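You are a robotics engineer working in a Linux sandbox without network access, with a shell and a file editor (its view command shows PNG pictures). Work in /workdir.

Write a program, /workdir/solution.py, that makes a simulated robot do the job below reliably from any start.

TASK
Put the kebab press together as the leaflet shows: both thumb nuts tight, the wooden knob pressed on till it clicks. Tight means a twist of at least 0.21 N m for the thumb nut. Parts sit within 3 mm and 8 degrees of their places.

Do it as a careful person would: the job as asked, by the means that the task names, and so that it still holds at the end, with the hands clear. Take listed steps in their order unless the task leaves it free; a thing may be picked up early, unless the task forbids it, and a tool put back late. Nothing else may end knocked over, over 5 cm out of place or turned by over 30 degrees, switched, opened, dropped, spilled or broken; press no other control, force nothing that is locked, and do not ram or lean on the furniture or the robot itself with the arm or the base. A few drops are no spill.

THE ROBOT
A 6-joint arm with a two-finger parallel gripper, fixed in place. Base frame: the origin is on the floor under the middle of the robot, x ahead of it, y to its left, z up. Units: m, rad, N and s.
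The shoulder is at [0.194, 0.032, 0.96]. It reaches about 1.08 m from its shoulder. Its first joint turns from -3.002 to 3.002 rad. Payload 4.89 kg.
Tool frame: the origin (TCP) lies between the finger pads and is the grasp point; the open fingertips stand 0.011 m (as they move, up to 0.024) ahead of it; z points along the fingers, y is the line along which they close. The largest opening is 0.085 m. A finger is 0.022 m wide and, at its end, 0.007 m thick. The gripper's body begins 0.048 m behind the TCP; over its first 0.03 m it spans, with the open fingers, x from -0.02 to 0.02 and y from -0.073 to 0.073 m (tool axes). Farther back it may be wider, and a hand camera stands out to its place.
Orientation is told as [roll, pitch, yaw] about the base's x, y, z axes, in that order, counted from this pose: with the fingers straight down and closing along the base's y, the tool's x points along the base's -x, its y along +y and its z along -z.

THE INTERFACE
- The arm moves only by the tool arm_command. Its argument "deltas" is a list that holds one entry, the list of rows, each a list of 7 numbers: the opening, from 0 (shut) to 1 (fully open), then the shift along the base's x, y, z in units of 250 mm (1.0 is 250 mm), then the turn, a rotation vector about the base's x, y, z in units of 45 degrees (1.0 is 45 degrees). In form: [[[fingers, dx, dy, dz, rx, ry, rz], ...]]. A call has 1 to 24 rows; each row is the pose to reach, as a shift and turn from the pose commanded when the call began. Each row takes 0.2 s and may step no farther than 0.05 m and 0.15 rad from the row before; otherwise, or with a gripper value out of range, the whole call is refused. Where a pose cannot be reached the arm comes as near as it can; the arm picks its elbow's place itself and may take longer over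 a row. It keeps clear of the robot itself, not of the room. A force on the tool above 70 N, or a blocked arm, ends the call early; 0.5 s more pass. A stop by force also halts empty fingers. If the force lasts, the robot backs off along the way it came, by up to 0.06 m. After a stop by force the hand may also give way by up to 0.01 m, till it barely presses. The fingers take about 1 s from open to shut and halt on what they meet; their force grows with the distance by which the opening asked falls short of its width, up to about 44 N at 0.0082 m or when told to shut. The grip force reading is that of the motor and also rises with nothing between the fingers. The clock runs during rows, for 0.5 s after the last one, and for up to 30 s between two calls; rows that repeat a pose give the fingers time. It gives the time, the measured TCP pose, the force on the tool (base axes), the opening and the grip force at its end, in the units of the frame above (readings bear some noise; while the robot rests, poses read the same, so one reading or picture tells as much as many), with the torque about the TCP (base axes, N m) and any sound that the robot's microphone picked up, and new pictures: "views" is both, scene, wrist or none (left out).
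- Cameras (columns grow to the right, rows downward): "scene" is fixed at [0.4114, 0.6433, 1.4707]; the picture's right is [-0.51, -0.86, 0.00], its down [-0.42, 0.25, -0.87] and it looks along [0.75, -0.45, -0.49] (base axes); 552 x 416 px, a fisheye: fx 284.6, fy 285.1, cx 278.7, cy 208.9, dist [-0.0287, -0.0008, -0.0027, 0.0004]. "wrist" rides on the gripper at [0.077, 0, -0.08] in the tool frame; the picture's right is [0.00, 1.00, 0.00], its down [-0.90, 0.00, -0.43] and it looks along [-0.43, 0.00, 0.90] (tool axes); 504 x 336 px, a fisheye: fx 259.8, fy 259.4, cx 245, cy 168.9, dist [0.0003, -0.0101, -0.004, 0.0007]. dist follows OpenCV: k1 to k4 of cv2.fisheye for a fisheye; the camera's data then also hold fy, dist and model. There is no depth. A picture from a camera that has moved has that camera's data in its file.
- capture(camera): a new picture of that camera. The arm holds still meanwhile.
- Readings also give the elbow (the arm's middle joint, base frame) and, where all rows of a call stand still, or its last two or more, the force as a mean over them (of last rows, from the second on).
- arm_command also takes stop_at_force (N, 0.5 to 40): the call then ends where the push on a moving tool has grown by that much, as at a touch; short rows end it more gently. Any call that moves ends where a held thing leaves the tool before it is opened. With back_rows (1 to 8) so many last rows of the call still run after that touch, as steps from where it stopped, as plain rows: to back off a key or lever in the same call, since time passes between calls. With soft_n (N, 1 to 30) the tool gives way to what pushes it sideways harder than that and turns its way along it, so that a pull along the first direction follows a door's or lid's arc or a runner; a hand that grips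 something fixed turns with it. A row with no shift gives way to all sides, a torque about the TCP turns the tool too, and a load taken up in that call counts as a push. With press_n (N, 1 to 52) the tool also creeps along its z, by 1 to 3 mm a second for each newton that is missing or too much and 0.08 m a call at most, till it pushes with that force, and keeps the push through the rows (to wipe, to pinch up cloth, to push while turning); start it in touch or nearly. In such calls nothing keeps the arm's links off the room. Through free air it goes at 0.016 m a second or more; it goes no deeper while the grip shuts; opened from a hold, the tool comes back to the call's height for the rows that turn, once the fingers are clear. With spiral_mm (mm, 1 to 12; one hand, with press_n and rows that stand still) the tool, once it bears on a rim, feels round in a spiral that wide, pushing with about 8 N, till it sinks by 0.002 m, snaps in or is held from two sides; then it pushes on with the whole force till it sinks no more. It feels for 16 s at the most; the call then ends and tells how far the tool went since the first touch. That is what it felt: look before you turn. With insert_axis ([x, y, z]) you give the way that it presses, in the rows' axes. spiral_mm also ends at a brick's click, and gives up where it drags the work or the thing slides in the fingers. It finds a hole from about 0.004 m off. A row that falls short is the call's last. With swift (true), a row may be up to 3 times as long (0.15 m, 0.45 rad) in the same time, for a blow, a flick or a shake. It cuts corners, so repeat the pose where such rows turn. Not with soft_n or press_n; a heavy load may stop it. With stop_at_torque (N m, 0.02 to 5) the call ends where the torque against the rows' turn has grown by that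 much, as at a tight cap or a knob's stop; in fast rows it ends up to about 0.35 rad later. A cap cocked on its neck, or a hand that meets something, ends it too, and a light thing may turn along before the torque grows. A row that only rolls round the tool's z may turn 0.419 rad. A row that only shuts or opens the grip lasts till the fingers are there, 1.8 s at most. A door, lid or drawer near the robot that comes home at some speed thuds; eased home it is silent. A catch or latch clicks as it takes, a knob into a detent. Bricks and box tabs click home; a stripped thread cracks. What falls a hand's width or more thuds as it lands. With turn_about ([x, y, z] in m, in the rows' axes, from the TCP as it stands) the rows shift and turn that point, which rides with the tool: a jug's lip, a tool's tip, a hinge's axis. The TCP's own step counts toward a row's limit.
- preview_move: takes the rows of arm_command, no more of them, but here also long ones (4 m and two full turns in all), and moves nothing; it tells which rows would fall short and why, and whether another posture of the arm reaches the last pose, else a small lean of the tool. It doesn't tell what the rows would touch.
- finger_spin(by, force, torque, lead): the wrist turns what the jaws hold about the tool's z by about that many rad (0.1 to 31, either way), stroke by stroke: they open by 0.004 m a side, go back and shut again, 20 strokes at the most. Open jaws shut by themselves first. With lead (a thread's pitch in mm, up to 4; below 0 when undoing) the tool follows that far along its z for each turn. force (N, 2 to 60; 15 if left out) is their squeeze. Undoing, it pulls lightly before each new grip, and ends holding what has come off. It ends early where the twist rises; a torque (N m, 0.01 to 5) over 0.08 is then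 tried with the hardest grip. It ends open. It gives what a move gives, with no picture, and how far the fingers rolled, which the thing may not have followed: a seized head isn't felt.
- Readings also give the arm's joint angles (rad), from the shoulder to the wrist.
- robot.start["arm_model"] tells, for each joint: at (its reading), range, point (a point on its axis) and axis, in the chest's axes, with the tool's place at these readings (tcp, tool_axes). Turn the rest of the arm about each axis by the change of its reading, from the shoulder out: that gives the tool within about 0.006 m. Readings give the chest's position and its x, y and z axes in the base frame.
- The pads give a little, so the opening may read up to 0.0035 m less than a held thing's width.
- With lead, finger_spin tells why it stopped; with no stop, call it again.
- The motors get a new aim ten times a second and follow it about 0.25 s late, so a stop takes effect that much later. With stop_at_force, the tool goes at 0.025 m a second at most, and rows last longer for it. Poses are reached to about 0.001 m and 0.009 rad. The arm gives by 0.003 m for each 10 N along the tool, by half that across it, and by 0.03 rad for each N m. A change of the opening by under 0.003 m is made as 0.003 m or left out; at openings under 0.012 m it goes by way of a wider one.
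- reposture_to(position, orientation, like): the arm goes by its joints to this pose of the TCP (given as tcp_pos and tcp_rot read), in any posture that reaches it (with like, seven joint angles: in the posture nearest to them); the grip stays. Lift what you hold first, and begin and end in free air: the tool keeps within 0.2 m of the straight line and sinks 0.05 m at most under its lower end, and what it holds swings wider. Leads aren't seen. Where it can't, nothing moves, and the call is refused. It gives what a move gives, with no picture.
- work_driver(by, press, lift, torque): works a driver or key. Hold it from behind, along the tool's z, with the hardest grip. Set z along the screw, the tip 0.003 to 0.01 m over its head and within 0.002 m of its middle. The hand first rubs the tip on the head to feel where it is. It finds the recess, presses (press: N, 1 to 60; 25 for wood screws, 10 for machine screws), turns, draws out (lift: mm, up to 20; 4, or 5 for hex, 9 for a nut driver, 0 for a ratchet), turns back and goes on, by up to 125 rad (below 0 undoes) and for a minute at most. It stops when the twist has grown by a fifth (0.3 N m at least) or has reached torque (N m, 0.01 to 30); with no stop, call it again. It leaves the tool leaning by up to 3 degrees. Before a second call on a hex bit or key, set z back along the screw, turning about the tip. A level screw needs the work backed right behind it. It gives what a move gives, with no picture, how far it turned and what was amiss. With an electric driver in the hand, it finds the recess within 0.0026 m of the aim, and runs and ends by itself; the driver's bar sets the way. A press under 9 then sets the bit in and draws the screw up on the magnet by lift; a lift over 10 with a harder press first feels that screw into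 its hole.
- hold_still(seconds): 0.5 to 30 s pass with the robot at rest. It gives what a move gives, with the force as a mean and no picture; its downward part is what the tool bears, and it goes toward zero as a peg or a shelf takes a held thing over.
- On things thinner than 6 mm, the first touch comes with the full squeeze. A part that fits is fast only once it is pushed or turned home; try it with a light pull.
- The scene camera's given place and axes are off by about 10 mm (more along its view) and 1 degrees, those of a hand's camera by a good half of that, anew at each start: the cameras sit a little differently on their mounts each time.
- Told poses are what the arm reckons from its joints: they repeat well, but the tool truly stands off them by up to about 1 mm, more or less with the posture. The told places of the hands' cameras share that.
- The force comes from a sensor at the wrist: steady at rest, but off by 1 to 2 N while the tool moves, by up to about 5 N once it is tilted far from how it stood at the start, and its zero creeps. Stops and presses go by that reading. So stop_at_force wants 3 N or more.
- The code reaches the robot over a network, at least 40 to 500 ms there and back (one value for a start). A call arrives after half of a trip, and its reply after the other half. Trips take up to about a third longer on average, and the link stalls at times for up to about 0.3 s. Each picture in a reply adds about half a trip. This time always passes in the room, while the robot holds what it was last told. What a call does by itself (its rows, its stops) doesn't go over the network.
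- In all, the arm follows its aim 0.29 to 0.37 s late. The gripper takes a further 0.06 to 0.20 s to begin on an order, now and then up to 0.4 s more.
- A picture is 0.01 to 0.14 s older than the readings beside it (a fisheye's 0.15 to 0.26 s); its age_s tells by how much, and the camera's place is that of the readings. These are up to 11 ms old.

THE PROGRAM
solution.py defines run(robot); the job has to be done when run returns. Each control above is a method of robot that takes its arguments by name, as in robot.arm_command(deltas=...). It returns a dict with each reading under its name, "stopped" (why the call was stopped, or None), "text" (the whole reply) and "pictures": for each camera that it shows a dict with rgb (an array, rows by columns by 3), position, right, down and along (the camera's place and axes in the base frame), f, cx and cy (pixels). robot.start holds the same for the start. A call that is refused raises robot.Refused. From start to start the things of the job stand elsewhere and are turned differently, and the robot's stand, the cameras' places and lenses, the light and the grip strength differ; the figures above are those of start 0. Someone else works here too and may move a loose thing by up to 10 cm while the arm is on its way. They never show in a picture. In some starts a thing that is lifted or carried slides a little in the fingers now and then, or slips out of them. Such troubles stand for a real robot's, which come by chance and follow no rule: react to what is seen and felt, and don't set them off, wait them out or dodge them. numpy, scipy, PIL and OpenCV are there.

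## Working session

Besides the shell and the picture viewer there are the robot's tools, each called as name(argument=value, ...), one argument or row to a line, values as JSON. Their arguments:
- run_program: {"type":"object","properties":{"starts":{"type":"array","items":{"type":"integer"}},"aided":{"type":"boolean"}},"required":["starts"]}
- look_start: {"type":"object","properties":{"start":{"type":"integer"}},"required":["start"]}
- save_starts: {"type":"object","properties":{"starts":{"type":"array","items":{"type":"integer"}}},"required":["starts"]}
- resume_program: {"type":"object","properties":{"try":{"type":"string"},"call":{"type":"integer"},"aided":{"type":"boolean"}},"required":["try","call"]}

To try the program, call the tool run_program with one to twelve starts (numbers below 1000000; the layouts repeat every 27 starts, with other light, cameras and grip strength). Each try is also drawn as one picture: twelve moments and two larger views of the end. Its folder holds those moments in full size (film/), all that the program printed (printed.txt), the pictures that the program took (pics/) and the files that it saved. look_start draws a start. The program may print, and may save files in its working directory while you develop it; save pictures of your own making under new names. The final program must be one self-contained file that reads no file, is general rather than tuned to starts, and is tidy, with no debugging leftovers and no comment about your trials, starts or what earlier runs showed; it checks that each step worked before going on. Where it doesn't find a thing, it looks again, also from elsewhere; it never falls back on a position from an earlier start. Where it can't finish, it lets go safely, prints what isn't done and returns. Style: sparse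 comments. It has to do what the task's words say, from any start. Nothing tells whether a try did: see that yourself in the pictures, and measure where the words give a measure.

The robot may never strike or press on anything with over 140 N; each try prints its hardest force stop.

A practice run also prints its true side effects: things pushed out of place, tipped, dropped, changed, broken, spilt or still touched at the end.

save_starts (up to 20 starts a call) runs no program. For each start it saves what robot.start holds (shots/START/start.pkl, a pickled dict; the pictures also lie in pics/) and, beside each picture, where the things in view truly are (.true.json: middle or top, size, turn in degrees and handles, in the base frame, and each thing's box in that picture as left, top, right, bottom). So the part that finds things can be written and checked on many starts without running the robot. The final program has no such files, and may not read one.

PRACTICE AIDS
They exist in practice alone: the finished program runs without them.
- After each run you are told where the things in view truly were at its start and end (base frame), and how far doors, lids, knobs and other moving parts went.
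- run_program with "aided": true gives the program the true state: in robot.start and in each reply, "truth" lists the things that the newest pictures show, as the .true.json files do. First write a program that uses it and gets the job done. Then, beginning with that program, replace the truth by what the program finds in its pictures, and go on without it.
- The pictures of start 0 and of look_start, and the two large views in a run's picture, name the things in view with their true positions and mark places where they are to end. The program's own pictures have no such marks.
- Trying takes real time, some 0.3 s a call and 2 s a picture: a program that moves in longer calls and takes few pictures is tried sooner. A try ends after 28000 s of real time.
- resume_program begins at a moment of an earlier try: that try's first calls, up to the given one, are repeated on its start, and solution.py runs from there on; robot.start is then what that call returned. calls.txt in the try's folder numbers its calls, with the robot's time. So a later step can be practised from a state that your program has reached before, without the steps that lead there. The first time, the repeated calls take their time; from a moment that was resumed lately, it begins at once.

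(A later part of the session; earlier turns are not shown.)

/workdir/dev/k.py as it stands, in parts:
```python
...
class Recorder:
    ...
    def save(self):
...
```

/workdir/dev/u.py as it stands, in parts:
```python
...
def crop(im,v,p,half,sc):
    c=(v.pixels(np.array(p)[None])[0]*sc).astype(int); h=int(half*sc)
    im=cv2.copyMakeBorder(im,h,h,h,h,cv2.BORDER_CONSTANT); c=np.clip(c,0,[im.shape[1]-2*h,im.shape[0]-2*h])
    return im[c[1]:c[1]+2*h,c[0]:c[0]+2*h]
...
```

run_program(
  starts=[126,127,129,130,131,132,133],
)

```text
start 126: the program ran to its end; ended at 1060 s after 308 calls; force stops 0; side effects: none; picture: runs/041_start126/film.png
truly, at the start (base frame, m): press stand middle [0.753, -0.142, 0.849], turned -89.0 degrees; steel dish middle [0.594, -0.133, 0.764], turned -49.0 degrees; black spacer middle [0.862, -0.081, 0.781], turned -122.0 degrees; black spacer middle [0.653, 0.007, 0.781], turned 3.0 degrees; wide yoke middle [0.82, 0.118, 0.772], turned -89.0 degrees; brass nozzle middle [0.624, -0.304, 0.78], turned -89.0 degrees; steel barrel middle [0.881, -0.202, 0.789], turned 5.0 degrees; white piston middle [0.877, -0.292, 0.814], turned 109.0 degrees; red crossbar middle [0.725, 0.117, 0.773], turned -89.0 degrees; green collar middle [0.57, 0.195, 0.76], turned 147.0 degrees; thumb nut middle [0.736, -0.412, 0.76], turned 157.0 degrees; thumb nut middle [0.885, -0.41, 0.76], turned 89.0 degrees; wooden knob middle [0.814, -0.515, 0.77], turned 38.0 degrees
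truly, at the end (base frame, m): press stand middle [0.753, -0.142, 0.849], turned -90.0 degrees; steel dish middle [0.752, -0.143, 0.782], turned -35.0 degrees; black spacer middle [0.753, -0.215, 0.799], turned -139.0 degrees; wide yoke middle [0.753, -0.142, 0.834], turned -90.0 degrees; steel barrel middle [0.753, -0.142, 0.877], turned 6.0 degrees; white piston middle [0.753, -0.142, 0.914], turned 109.0 degrees; red crossbar middle [0.753, -0.142, 0.922], turned -89.0 degrees; green collar middle [0.753, -0.142, 0.937], turned 116.0 degrees; thumb nut middle [0.753, -0.214, 0.937], turned -91.0 degrees; thumb nut middle [0.752, -0.07, 0.937], turned 160.0 degrees; wooden knob middle [0.753, -0.142, 0.983], turned 53.0 degrees; blue prep board middle [0.723, -0.143, 0.746], turned -89.0 degrees; white nozzle holder middle [0.624, -0.304, 0.765], turned -89.0 degrees
The thumb nut is tight (the twist at the wrist rose to the torque asked for).
The thumb nut is tight (the twist at the wrist rose to the torque asked for).
The knob has clicked.

start 127: the program ran to its end; ended at 1159 s after 320 calls; force stops 0; side effects: none; picture: runs/041_start127/film.png
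truly, at the start (base frame, m): press stand middle [0.805, -0.3, 0.849], turned -90.0 degrees; steel dish middle [0.648, -0.336, 0.764], turned -180.0 degrees; black spacer middle [0.628, 0.013, 0.781], turned 10.0 degrees; black spacer middle [0.694, -0.047, 0.781], turned -139.0 degrees; wide yoke middle [0.875, -0.04, 0.772], turned -90.0 degrees; brass nozzle middle [0.675, -0.46, 0.78], turned -90.0 degrees; steel barrel middle [0.743, -0.633, 0.789], turned 176.0 degrees; white piston middle [0.836, -0.528, 0.814], turned 81.0 degrees; red crossbar middle [0.78, -0.04, 0.773], turned -90.0 degrees; green collar middle [0.621, 0.06, 0.76], turned 169.0 degrees; thumb nut middle [0.761, -0.434, 0.76], turned 178.0 degrees; thumb nut middle [0.733, -0.551, 0.76], turned -149.0 degrees; wooden knob middle [0.618, -0.618, 0.77], turned 11.0 degrees; white nozzle holder middle [0.675, -0.46, 0.765], turned -90.0 degrees
truly, at the end (base frame, m): press stand middle [0.805, -0.3, 0.849], turned -90.0 degrees; steel dish middle [0.804, -0.3, 0.782], turned -164.0 degrees; black spacer middle [0.805, -0.228, 0.799], turned -10.0 degrees; wide yoke middle [0.805, -0.3, 0.834], turned -90.0 degrees; steel barrel middle [0.804, -0.3, 0.877], turned -146.0 degrees; white piston middle [0.805, -0.3, 0.914], turned 96.0 degrees; red crossbar middle [0.805, -0.301, 0.922], turned -90.0 degrees; green collar middle [0.805, -0.3, 0.937], turned 93.0 degrees; thumb nut middle [0.805, -0.372, 0.937], turned 57.0 degrees; thumb nut middle [0.805, -0.228, 0.937], turned 51.0 degrees; wooden knob middle [0.805, -0.3, 0.983], turned 40.0 degrees; blue prep board middle [0.775, -0.3, 0.746], turned -90.0 degrees; white nozzle holder middle [0.675, -0.46, 0.765], turned -90.0 degrees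; leaflet middle [1.111, -0.283, 0.873], turned -82.0 degrees
Mishap: the arm was stopped in row 9: the held thing left the tool.
The thumb nut is tight (the twist at the wrist rose to the torque asked for).
The thumb nut is tight (the twist at the wrist rose to the torque asked for).
The knob has clicked.

start 129: the program ran to its end; ended at 1270 s after 328 calls; force stops 0; side effects: none; picture: runs/041_start129/film.png
truly, at the start (base frame, m): press stand middle [0.693, -0.269, 0.849], turned -24.0 degrees; steel dish middle [0.484, -0.272, 0.764], turned -135.0 degrees; black spacer middle [0.792, 0.033, 0.781], turned 178.0 degrees; black spacer middle [0.521, -0.018, 0.781], turned 168.0 degrees; wide yoke middle [0.726, -0.011, 0.772], turned -88.0 degrees; brass nozzle middle [0.54, -0.437, 0.78], turned -88.0 degrees; steel barrel middle [0.776, -0.441, 0.789], turned -118.0 degrees; white piston middle [0.745, -0.541, 0.814], turned -92.0 degrees; red crossbar middle [0.631, -0.014, 0.773], turned -88.0 degrees; green collar middle [0.465, -0.049, 0.76], turned -109.0 degrees; thumb nut middle [0.616, -0.513, 0.76], turned -85.0 degrees; thumb nut middle [0.627, -0.577, 0.76], turned 13.0 degrees; wooden knob middle [0.485, -0.632, 0.77], turned 35.0 degrees; white nozzle holder middle [0.54, -0.437, 0.765], turned -88.0 degrees
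truly, at the end (base frame, m): press stand middle [0.693, -0.269, 0.849], turned -24.0 degrees; steel dish middle [0.693, -0.269, 0.782], turned -85.0 degrees; black spacer middle [0.759, -0.298, 0.799], turned 148.0 degrees; black spacer middle [0.626, -0.24, 0.799], turned 168.0 degrees; wide yoke middle [0.693, -0.269, 0.834], turned -24.0 degrees; steel barrel middle [0.693, -0.269, 0.877], turned -114.0 degrees; white piston middle [0.693, -0.269, 0.914], turned -73.0 degrees; red crossbar middle [0.692, -0.269, 0.922], turned 156.0 degrees; green collar middle [0.693, -0.269, 0.937], turned -61.0 degrees; thumb nut middle [0.627, -0.24, 0.937], turned 43.0 degrees; thumb nut middle [0.759, -0.298, 0.937], turned 132.0 degrees; wooden knob middle [0.693, -0.269, 0.983], turned 68.0 degrees; blue prep board middle [0.635, -0.274, 0.746], turned -88.0 degrees; leaflet middle [0.975, -0.234, 0.873], turned -90.0 degrees; white nozzle holder middle [0.54, -0.437, 0.765], turned -88.0 degrees
Mishap: the fingers missed the thumb nut.
The thumb nut is tight (the twist at the wrist rose to the torque asked for).
The thumb nut is tight (the twist at the wrist rose to the torque asked for).
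The knob has clicked.

start 130: the program ran to its end; ended at 1011 s after 291 calls; force stops 0; side effects: none; picture: runs/041_start130/film.png
truly, at the start (base frame, m): press stand middle [0.763, -0.207, 0.849], turned -92.0 degrees; steel dish middle [0.621, -0.203, 0.764], turned -92.0 degrees; black spacer middle [0.576, 0.162, 0.781], turned -27.0 degrees; black spacer middle [0.68, 0.104, 0.781], turned 142.0 degrees; wide yoke middle [0.84, 0.051, 0.772], turned -92.0 degrees; brass nozzle middle [0.628, -0.363, 0.78], turned -92.0 degrees; steel barrel middle [0.883, -0.313, 0.789], turned -167.0 degrees; white piston middle [0.802, -0.54, 0.814], turned -16.0 degrees; red crossbar middle [0.745, 0.054, 0.773], turned -92.0 degrees; green collar middle [0.608, -0.009, 0.76], turned 90.0 degrees; thumb nut middle [0.717, -0.515, 0.76], turned -62.0 degrees; thumb nut middle [0.804, -0.408, 0.76], turned -176.0 degrees; wooden knob middle [0.557, -0.585, 0.77], turned -108.0 degrees; blue prep board middle [0.733, -0.206, 0.746], turned -92.0 degrees; white plate rest middle [0.795, 0.052, 0.759], turned -92.0 degrees; white nozzle holder middle [0.628, -0.363, 0.765], turned -92.0 degrees
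truly, at the end (base frame, m): press stand middle [0.763, -0.207, 0.849], turned -92.0 degrees; steel dish middle [0.761, -0.207, 0.782], turned -92.0 degrees; black spacer middle [0.764, -0.135, 0.799], turned -68.0 degrees; black spacer middle [0.76, -0.279, 0.799], turned 123.0 degrees; wide yoke middle [0.762, -0.207, 0.834], turned -92.0 degrees; steel barrel middle [0.763, -0.207, 0.877], turned -166.0 degrees; white piston middle [0.762, -0.207, 0.914], turned -1.0 degrees; red crossbar middle [0.762, -0.207, 0.922], turned -92.0 degrees; green collar middle [0.763, -0.207, 0.937], turned 74.0 degrees; thumb nut middle [0.765, -0.135, 0.937], turned 166.0 degrees; thumb nut middle [0.761, -0.279, 0.937], turned -70.0 degrees; wooden knob middle [0.762, -0.207, 0.983], turned -79.0 degrees; blue prep board middle [0.733, -0.206, 0.746], turned -92.0 degrees; leaflet middle [1.057, -0.173, 0.873], turned -97.0 degrees; white nozzle holder middle [0.628, -0.363, 0.765], turned -92.0 degrees
The thumb nut is tight (the twist at the wrist rose to the torque asked for).
The thumb nut is tight (the twist at the wrist rose to the torque asked for).
The knob has clicked.

start 131: the program ran to its end; ended at 1053 s after 303 calls; force stops 0; side effects: none; picture: runs/041_start131/film.png
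truly, at the start (base frame, m): press stand middle [0.705, -0.15, 0.849], turned -90.0 degrees; steel dish middle [0.563, -0.15, 0.764], turned -90.0 degrees; black spacer middle [0.772, -0.012, 0.781], turned 147.0 degrees; black spacer middle [0.841, -0.013, 0.781], turned -111.0 degrees; wide yoke middle [0.775, 0.11, 0.772], turned -90.0 degrees; brass nozzle middle [0.575, -0.31, 0.78], turned -90.0 degrees; steel barrel middle [0.842, -0.441, 0.789], turned 102.0 degrees; white piston middle [0.832, -0.342, 0.814], turned 141.0 degrees; red crossbar middle [0.68, 0.11, 0.773], turned -90.0 degrees; green collar middle [0.496, 0.1, 0.756], turned 100.0 degrees; thumb nut middle [0.637, -0.354, 0.76], turned -95.0 degrees; thumb nut middle [0.576, -0.411, 0.76], turned 91.0 degrees; wooden knob middle [0.548, -0.543, 0.77], turned -10.0 degrees; white plate rest middle [0.73, 0.11, 0.759], turned -90.0 degrees
truly, at the end (base frame, m): press stand middle [0.705, -0.15, 0.849], turned -90.0 degrees; steel dish middle [0.703, -0.151, 0.782], turned -90.0 degrees; black spacer middle [0.705, -0.222, 0.799], turned 129.0 degrees; black spacer middle [0.706, -0.078, 0.799], turned -131.0 degrees; wide yoke middle [0.705, -0.15, 0.834], turned -90.0 degrees; steel barrel middle [0.705, -0.15, 0.877], turned 116.0 degrees; white piston middle [0.705, -0.15, 0.914], turned 156.0 degrees; red crossbar middle [0.705, -0.15, 0.922], turned -90.0 degrees; green collar middle [0.705, -0.15, 0.937], turned 14.0 degrees; thumb nut middle [0.705, -0.222, 0.937], turned -1.0 degrees; thumb nut middle [0.705, -0.078, 0.937], turned -51.0 degrees; wooden knob middle [0.705, -0.15, 0.983], turned 18.0 degrees; blue prep board middle [0.675, -0.15, 0.746], turned -90.0 degrees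; white nozzle holder middle [0.575, -0.31, 0.765], turned -90.0 degrees; leaflet middle [1.017, -0.167, 0.873], turned -101.0 degrees
The thumb nut is tight (the twist at the wrist rose to the torque asked for).
The thumb nut is tight (the twist at the wrist rose to the torque asked for).
The knob has clicked.

start 132: the program ran to its end; ended at 1169 s after 336 calls; force stops 0; side effects: none; picture: runs/041_start132/film.png
truly, at the start (base frame, m): press stand middle [0.753, -0.26, 0.849], turned -91.0 degrees; steel dish middle [0.611, -0.257, 0.764], turned -91.0 degrees; black spacer middle [0.666, 0.023, 0.781], turned 4.0 degrees; black spacer middle [0.643, -0.097, 0.781], turned -128.0 degrees; wide yoke middle [0.828, -0.001, 0.772], turned -91.0 degrees; brass nozzle middle [0.62, -0.417, 0.78], turned -91.0 degrees; steel barrel middle [0.75, -0.418, 0.789], turned 35.0 degrees; white piston middle [0.795, -0.596, 0.814], turned 126.0 degrees; red crossbar middle [0.733, 0.0, 0.773], turned -91.0 degrees; green collar middle [0.548, -0.063, 0.756], turned 28.0 degrees; thumb nut middle [0.791, -0.491, 0.76], turned -173.0 degrees; thumb nut middle [0.859, -0.42, 0.76], turned -64.0 degrees; wooden knob middle [0.579, -0.612, 0.77], turned 91.0 degrees
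truly, at the end (base frame, m): press stand middle [0.753, -0.26, 0.849], turned -91.0 degrees; steel dish middle [0.752, -0.26, 0.782], turned -90.0 degrees; black spacer middle [0.752, -0.332, 0.799], turned -133.0 degrees; wide yoke middle [0.753, -0.26, 0.834], turned -91.0 degrees; steel barrel middle [0.753, -0.26, 0.877], turned 51.0 degrees; white piston middle [0.753, -0.26, 0.914], turned 140.0 degrees; red crossbar middle [0.753, -0.26, 0.922], turned -91.0 degrees; green collar middle [0.753, -0.26, 0.937], turned 89.0 degrees; thumb nut middle [0.755, -0.188, 0.937], turned 35.0 degrees; thumb nut middle [0.752, -0.332, 0.937], turned -173.0 degrees; wooden knob middle [0.753, -0.26, 0.983], turned 120.0 degrees; blue prep board middle [0.723, -0.259, 0.746], turned -91.0 degrees; white nozzle holder middle [0.62, -0.417, 0.765], turned -91.0 degrees; leaflet middle [1.082, -0.256, 0.873], turned -93.0 degrees
Mishap: the arm was stopped in row 4: the held thing left the tool.
The thumb nut is tight (the twist at the wrist rose to the torque asked for).
The thumb nut is tight (the twist at the wrist rose to the torque asked for).
The knob has clicked.

start 133: the program ran to its end; ended at 1417 s after 422 calls; force stops 0; side effects: none; picture: runs/041_start133/film.png
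truly, at the start (base frame, m): press stand middle [0.767, -0.293, 0.849], turned -58.0 degrees; steel dish middle [0.535, -0.349, 0.764], turned 30.0 degrees; black spacer middle [0.507, -0.175, 0.781], turned -13.0 degrees; black spacer middle [0.625, 0.053, 0.781], turned -70.0 degrees; wide yoke middle [0.775, -0.04, 0.772], turned -90.0 degrees; brass nozzle middle [0.575, -0.46, 0.78], turned -90.0 degrees; steel barrel middle [0.689, -0.481, 0.789], turned -3.0 degrees; white piston middle [0.789, -0.484, 0.814], turned 157.0 degrees; red crossbar middle [0.68, -0.04, 0.773], turned -90.0 degrees; green collar middle [0.607, -0.241, 0.76], turned 6.0 degrees; thumb nut middle [0.575, -0.55, 0.76], turned -90.0 degrees; thumb nut middle [0.6, -0.609, 0.76], turned -157.0 degrees; wooden knob middle [0.7, -0.661, 0.77], turned 86.0 degrees; white nozzle holder middle [0.575, -0.46, 0.765], turned -90.0 degrees; blue prep board middle [0.675, -0.3, 0.746], turned -90.0 degrees
truly, at the end (base frame, m): press stand middle [0.767, -0.293, 0.849], turned -58.0 degrees; steel dish middle [0.766, -0.294, 0.782], turned 47.0 degrees; black spacer middle [0.729, -0.231, 0.799], turned -3.0 degrees; wide yoke middle [0.767, -0.293, 0.834], turned 122.0 degrees; steel barrel middle [0.767, -0.292, 0.877], turned 14.0 degrees; white piston middle [0.767, -0.292, 0.914], turned 162.0 degrees; red crossbar middle [0.767, -0.292, 0.922], turned 122.0 degrees; green collar middle [0.767, -0.292, 0.937], turned 19.0 degrees; thumb nut middle [0.729, -0.232, 0.937], turned -110.0 degrees; thumb nut middle [0.806, -0.354, 0.937], turned 70.0 degrees; wooden knob middle [0.767, -0.292, 0.983], turned 105.0 degrees; blue prep board middle [0.675, -0.3, 0.746], turned -90.0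 degrees; leaflet middle [1.022, -0.262, 0.873], turned -99.0 degrees
Mishap: the piston slipped.
Mishap: the arm was stopped in row 5: the held thing left the tool.
The thumb nut is tight (the twist at the wrist rose to the torque asked for).
The thumb nut is tight (the twist at the wrist rose to the torque asked for).
The knob has clicked.
```

```bash
cd /workdir; for d in runs/04[01]_*; do cmp -s $d/solution.py solution.py && echo -n "same " || echo -n "DIFF "; done; echo
cat runs/04[01]_*/printed.txt | sed 's/row [0-9]*/row N/' | sort | uniq -c
echo "tries with a slip/drop: $(grep -l 'left the tool\|slipped' runs/04[01]_*/printed.txt | wc -l)"
grep -n "open(\|truth\|dbg\|import " solution.py
python3 - <<'E'
from PIL import Image, ImageDraw
import glob
runs=sorted(glob.glob('runs/04[01]_*'))
W,H=480,320
M=Image.new('RGB',(4*W,4*H))
for i,r in enumerate(runs):
    im=Image.open(f'{r}/film.png').convert('RGB').crop((660,600,1260,1000)).resize((W,H))
    ImageDraw.Draw(im).text((4,305),r,fill=(0,255,0))
    M.paste(im,((i%4)*W,(i//4)*H))
M.save('tmp/ends_041.png')
E
```

```text
same same same same same same same same same same same same same same same 
     10 Mishap: the arm was stopped in row N: the held thing left the tool.
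      1 Mishap: the collar is no longer there.
      1 Mishap: the fingers missed the collar.
      1 Mishap: the fingers missed the thumb nut.
      1 Mishap: the knob is no longer there.
      1 Mishap: the piston slipped.
      1 Mishap: the thumb nut is no longer there.
     15 The knob has clicked.
     30 The thumb nut is tight (the twist at the wrist rose to the torque asked for).
tries with a slip/drop: 7
6:from contextlib import contextmanager
7:from functools import cached_property
8:from itertools import product
10:import cv2
11:import numpy as np
12:from scipy import ndimage
13:from scipy.spatial.transform import Rotation
```

View /workdir/tmp/ends_041.png

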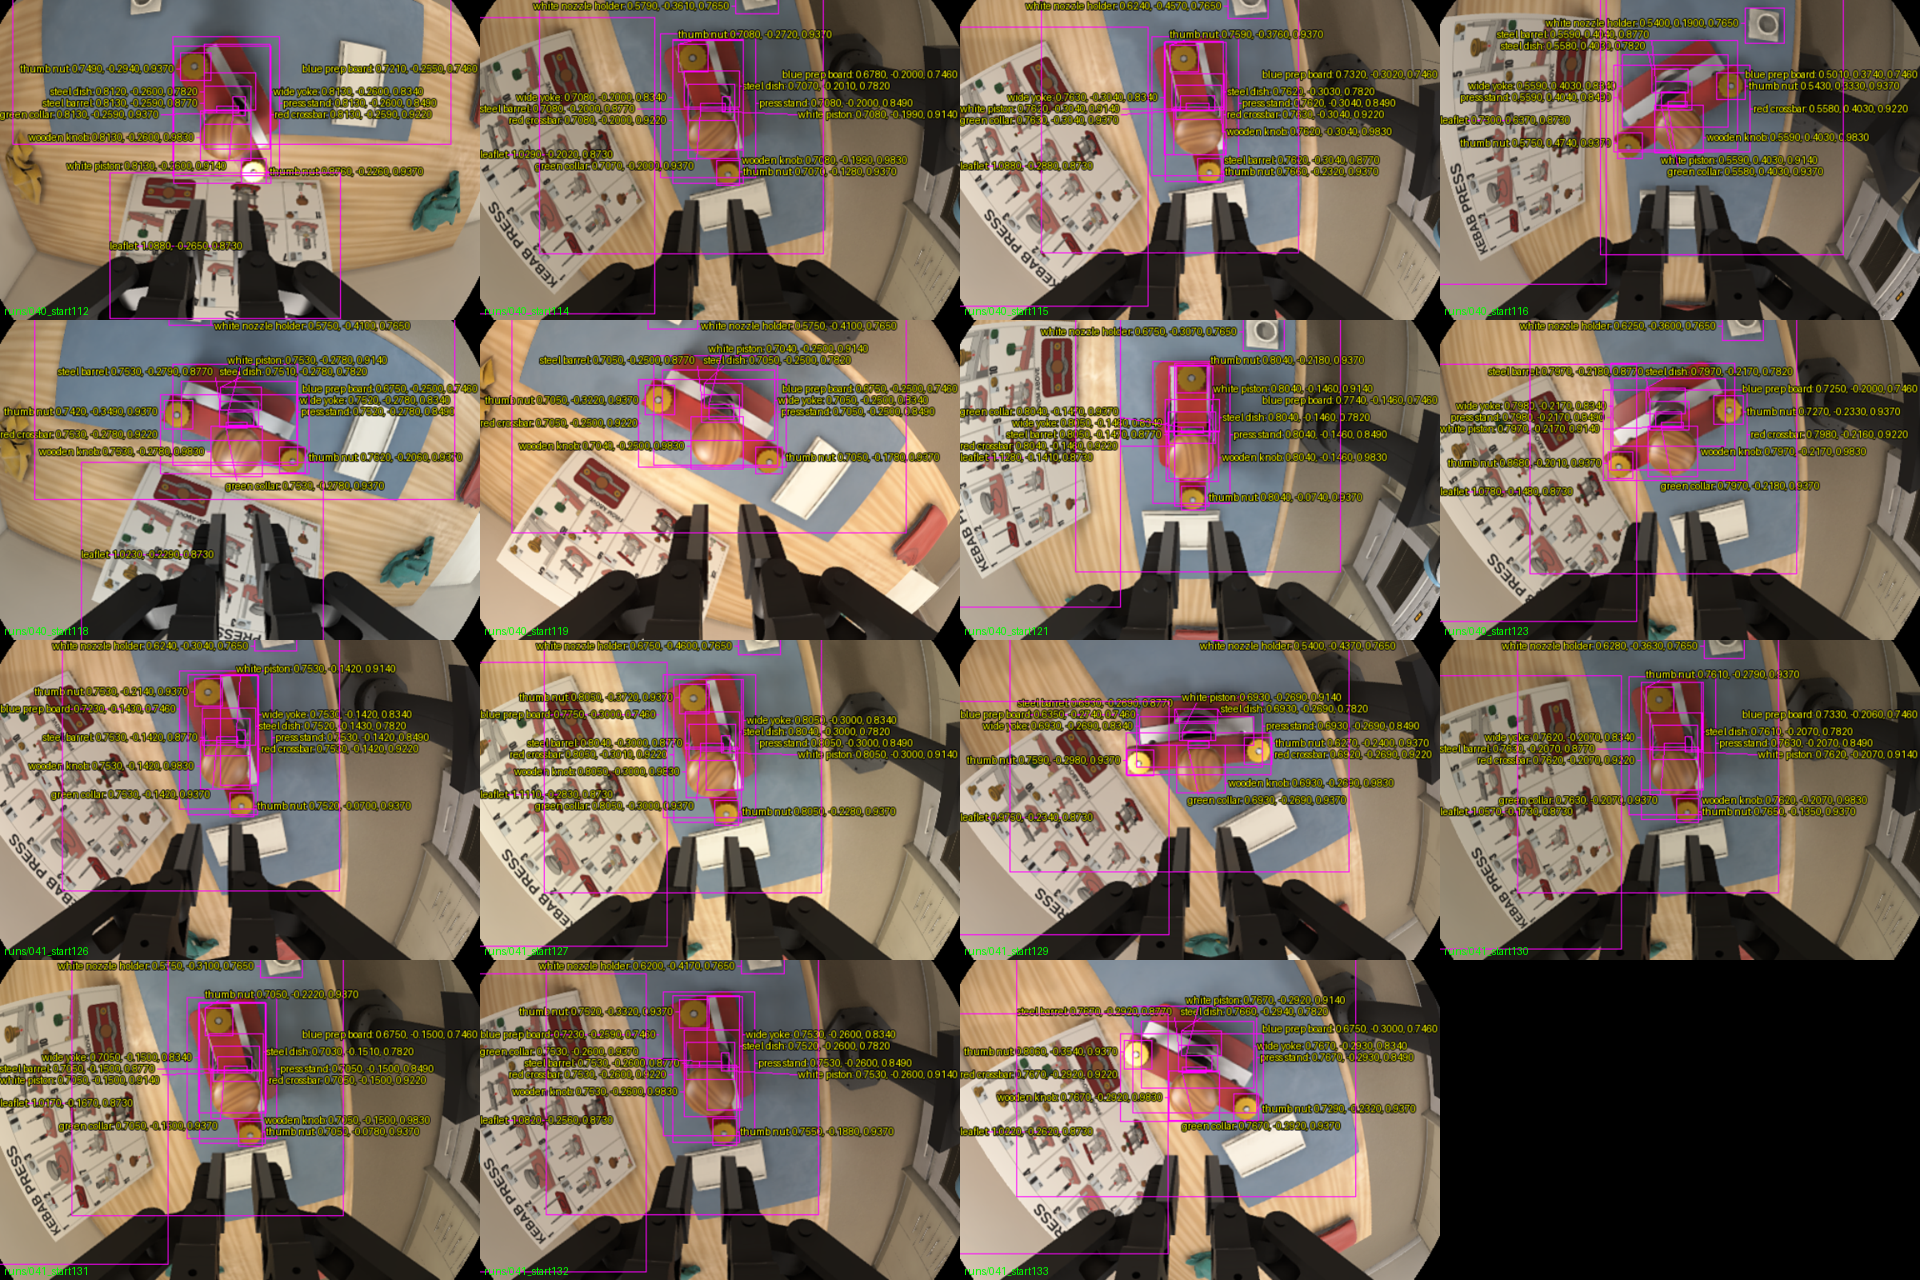

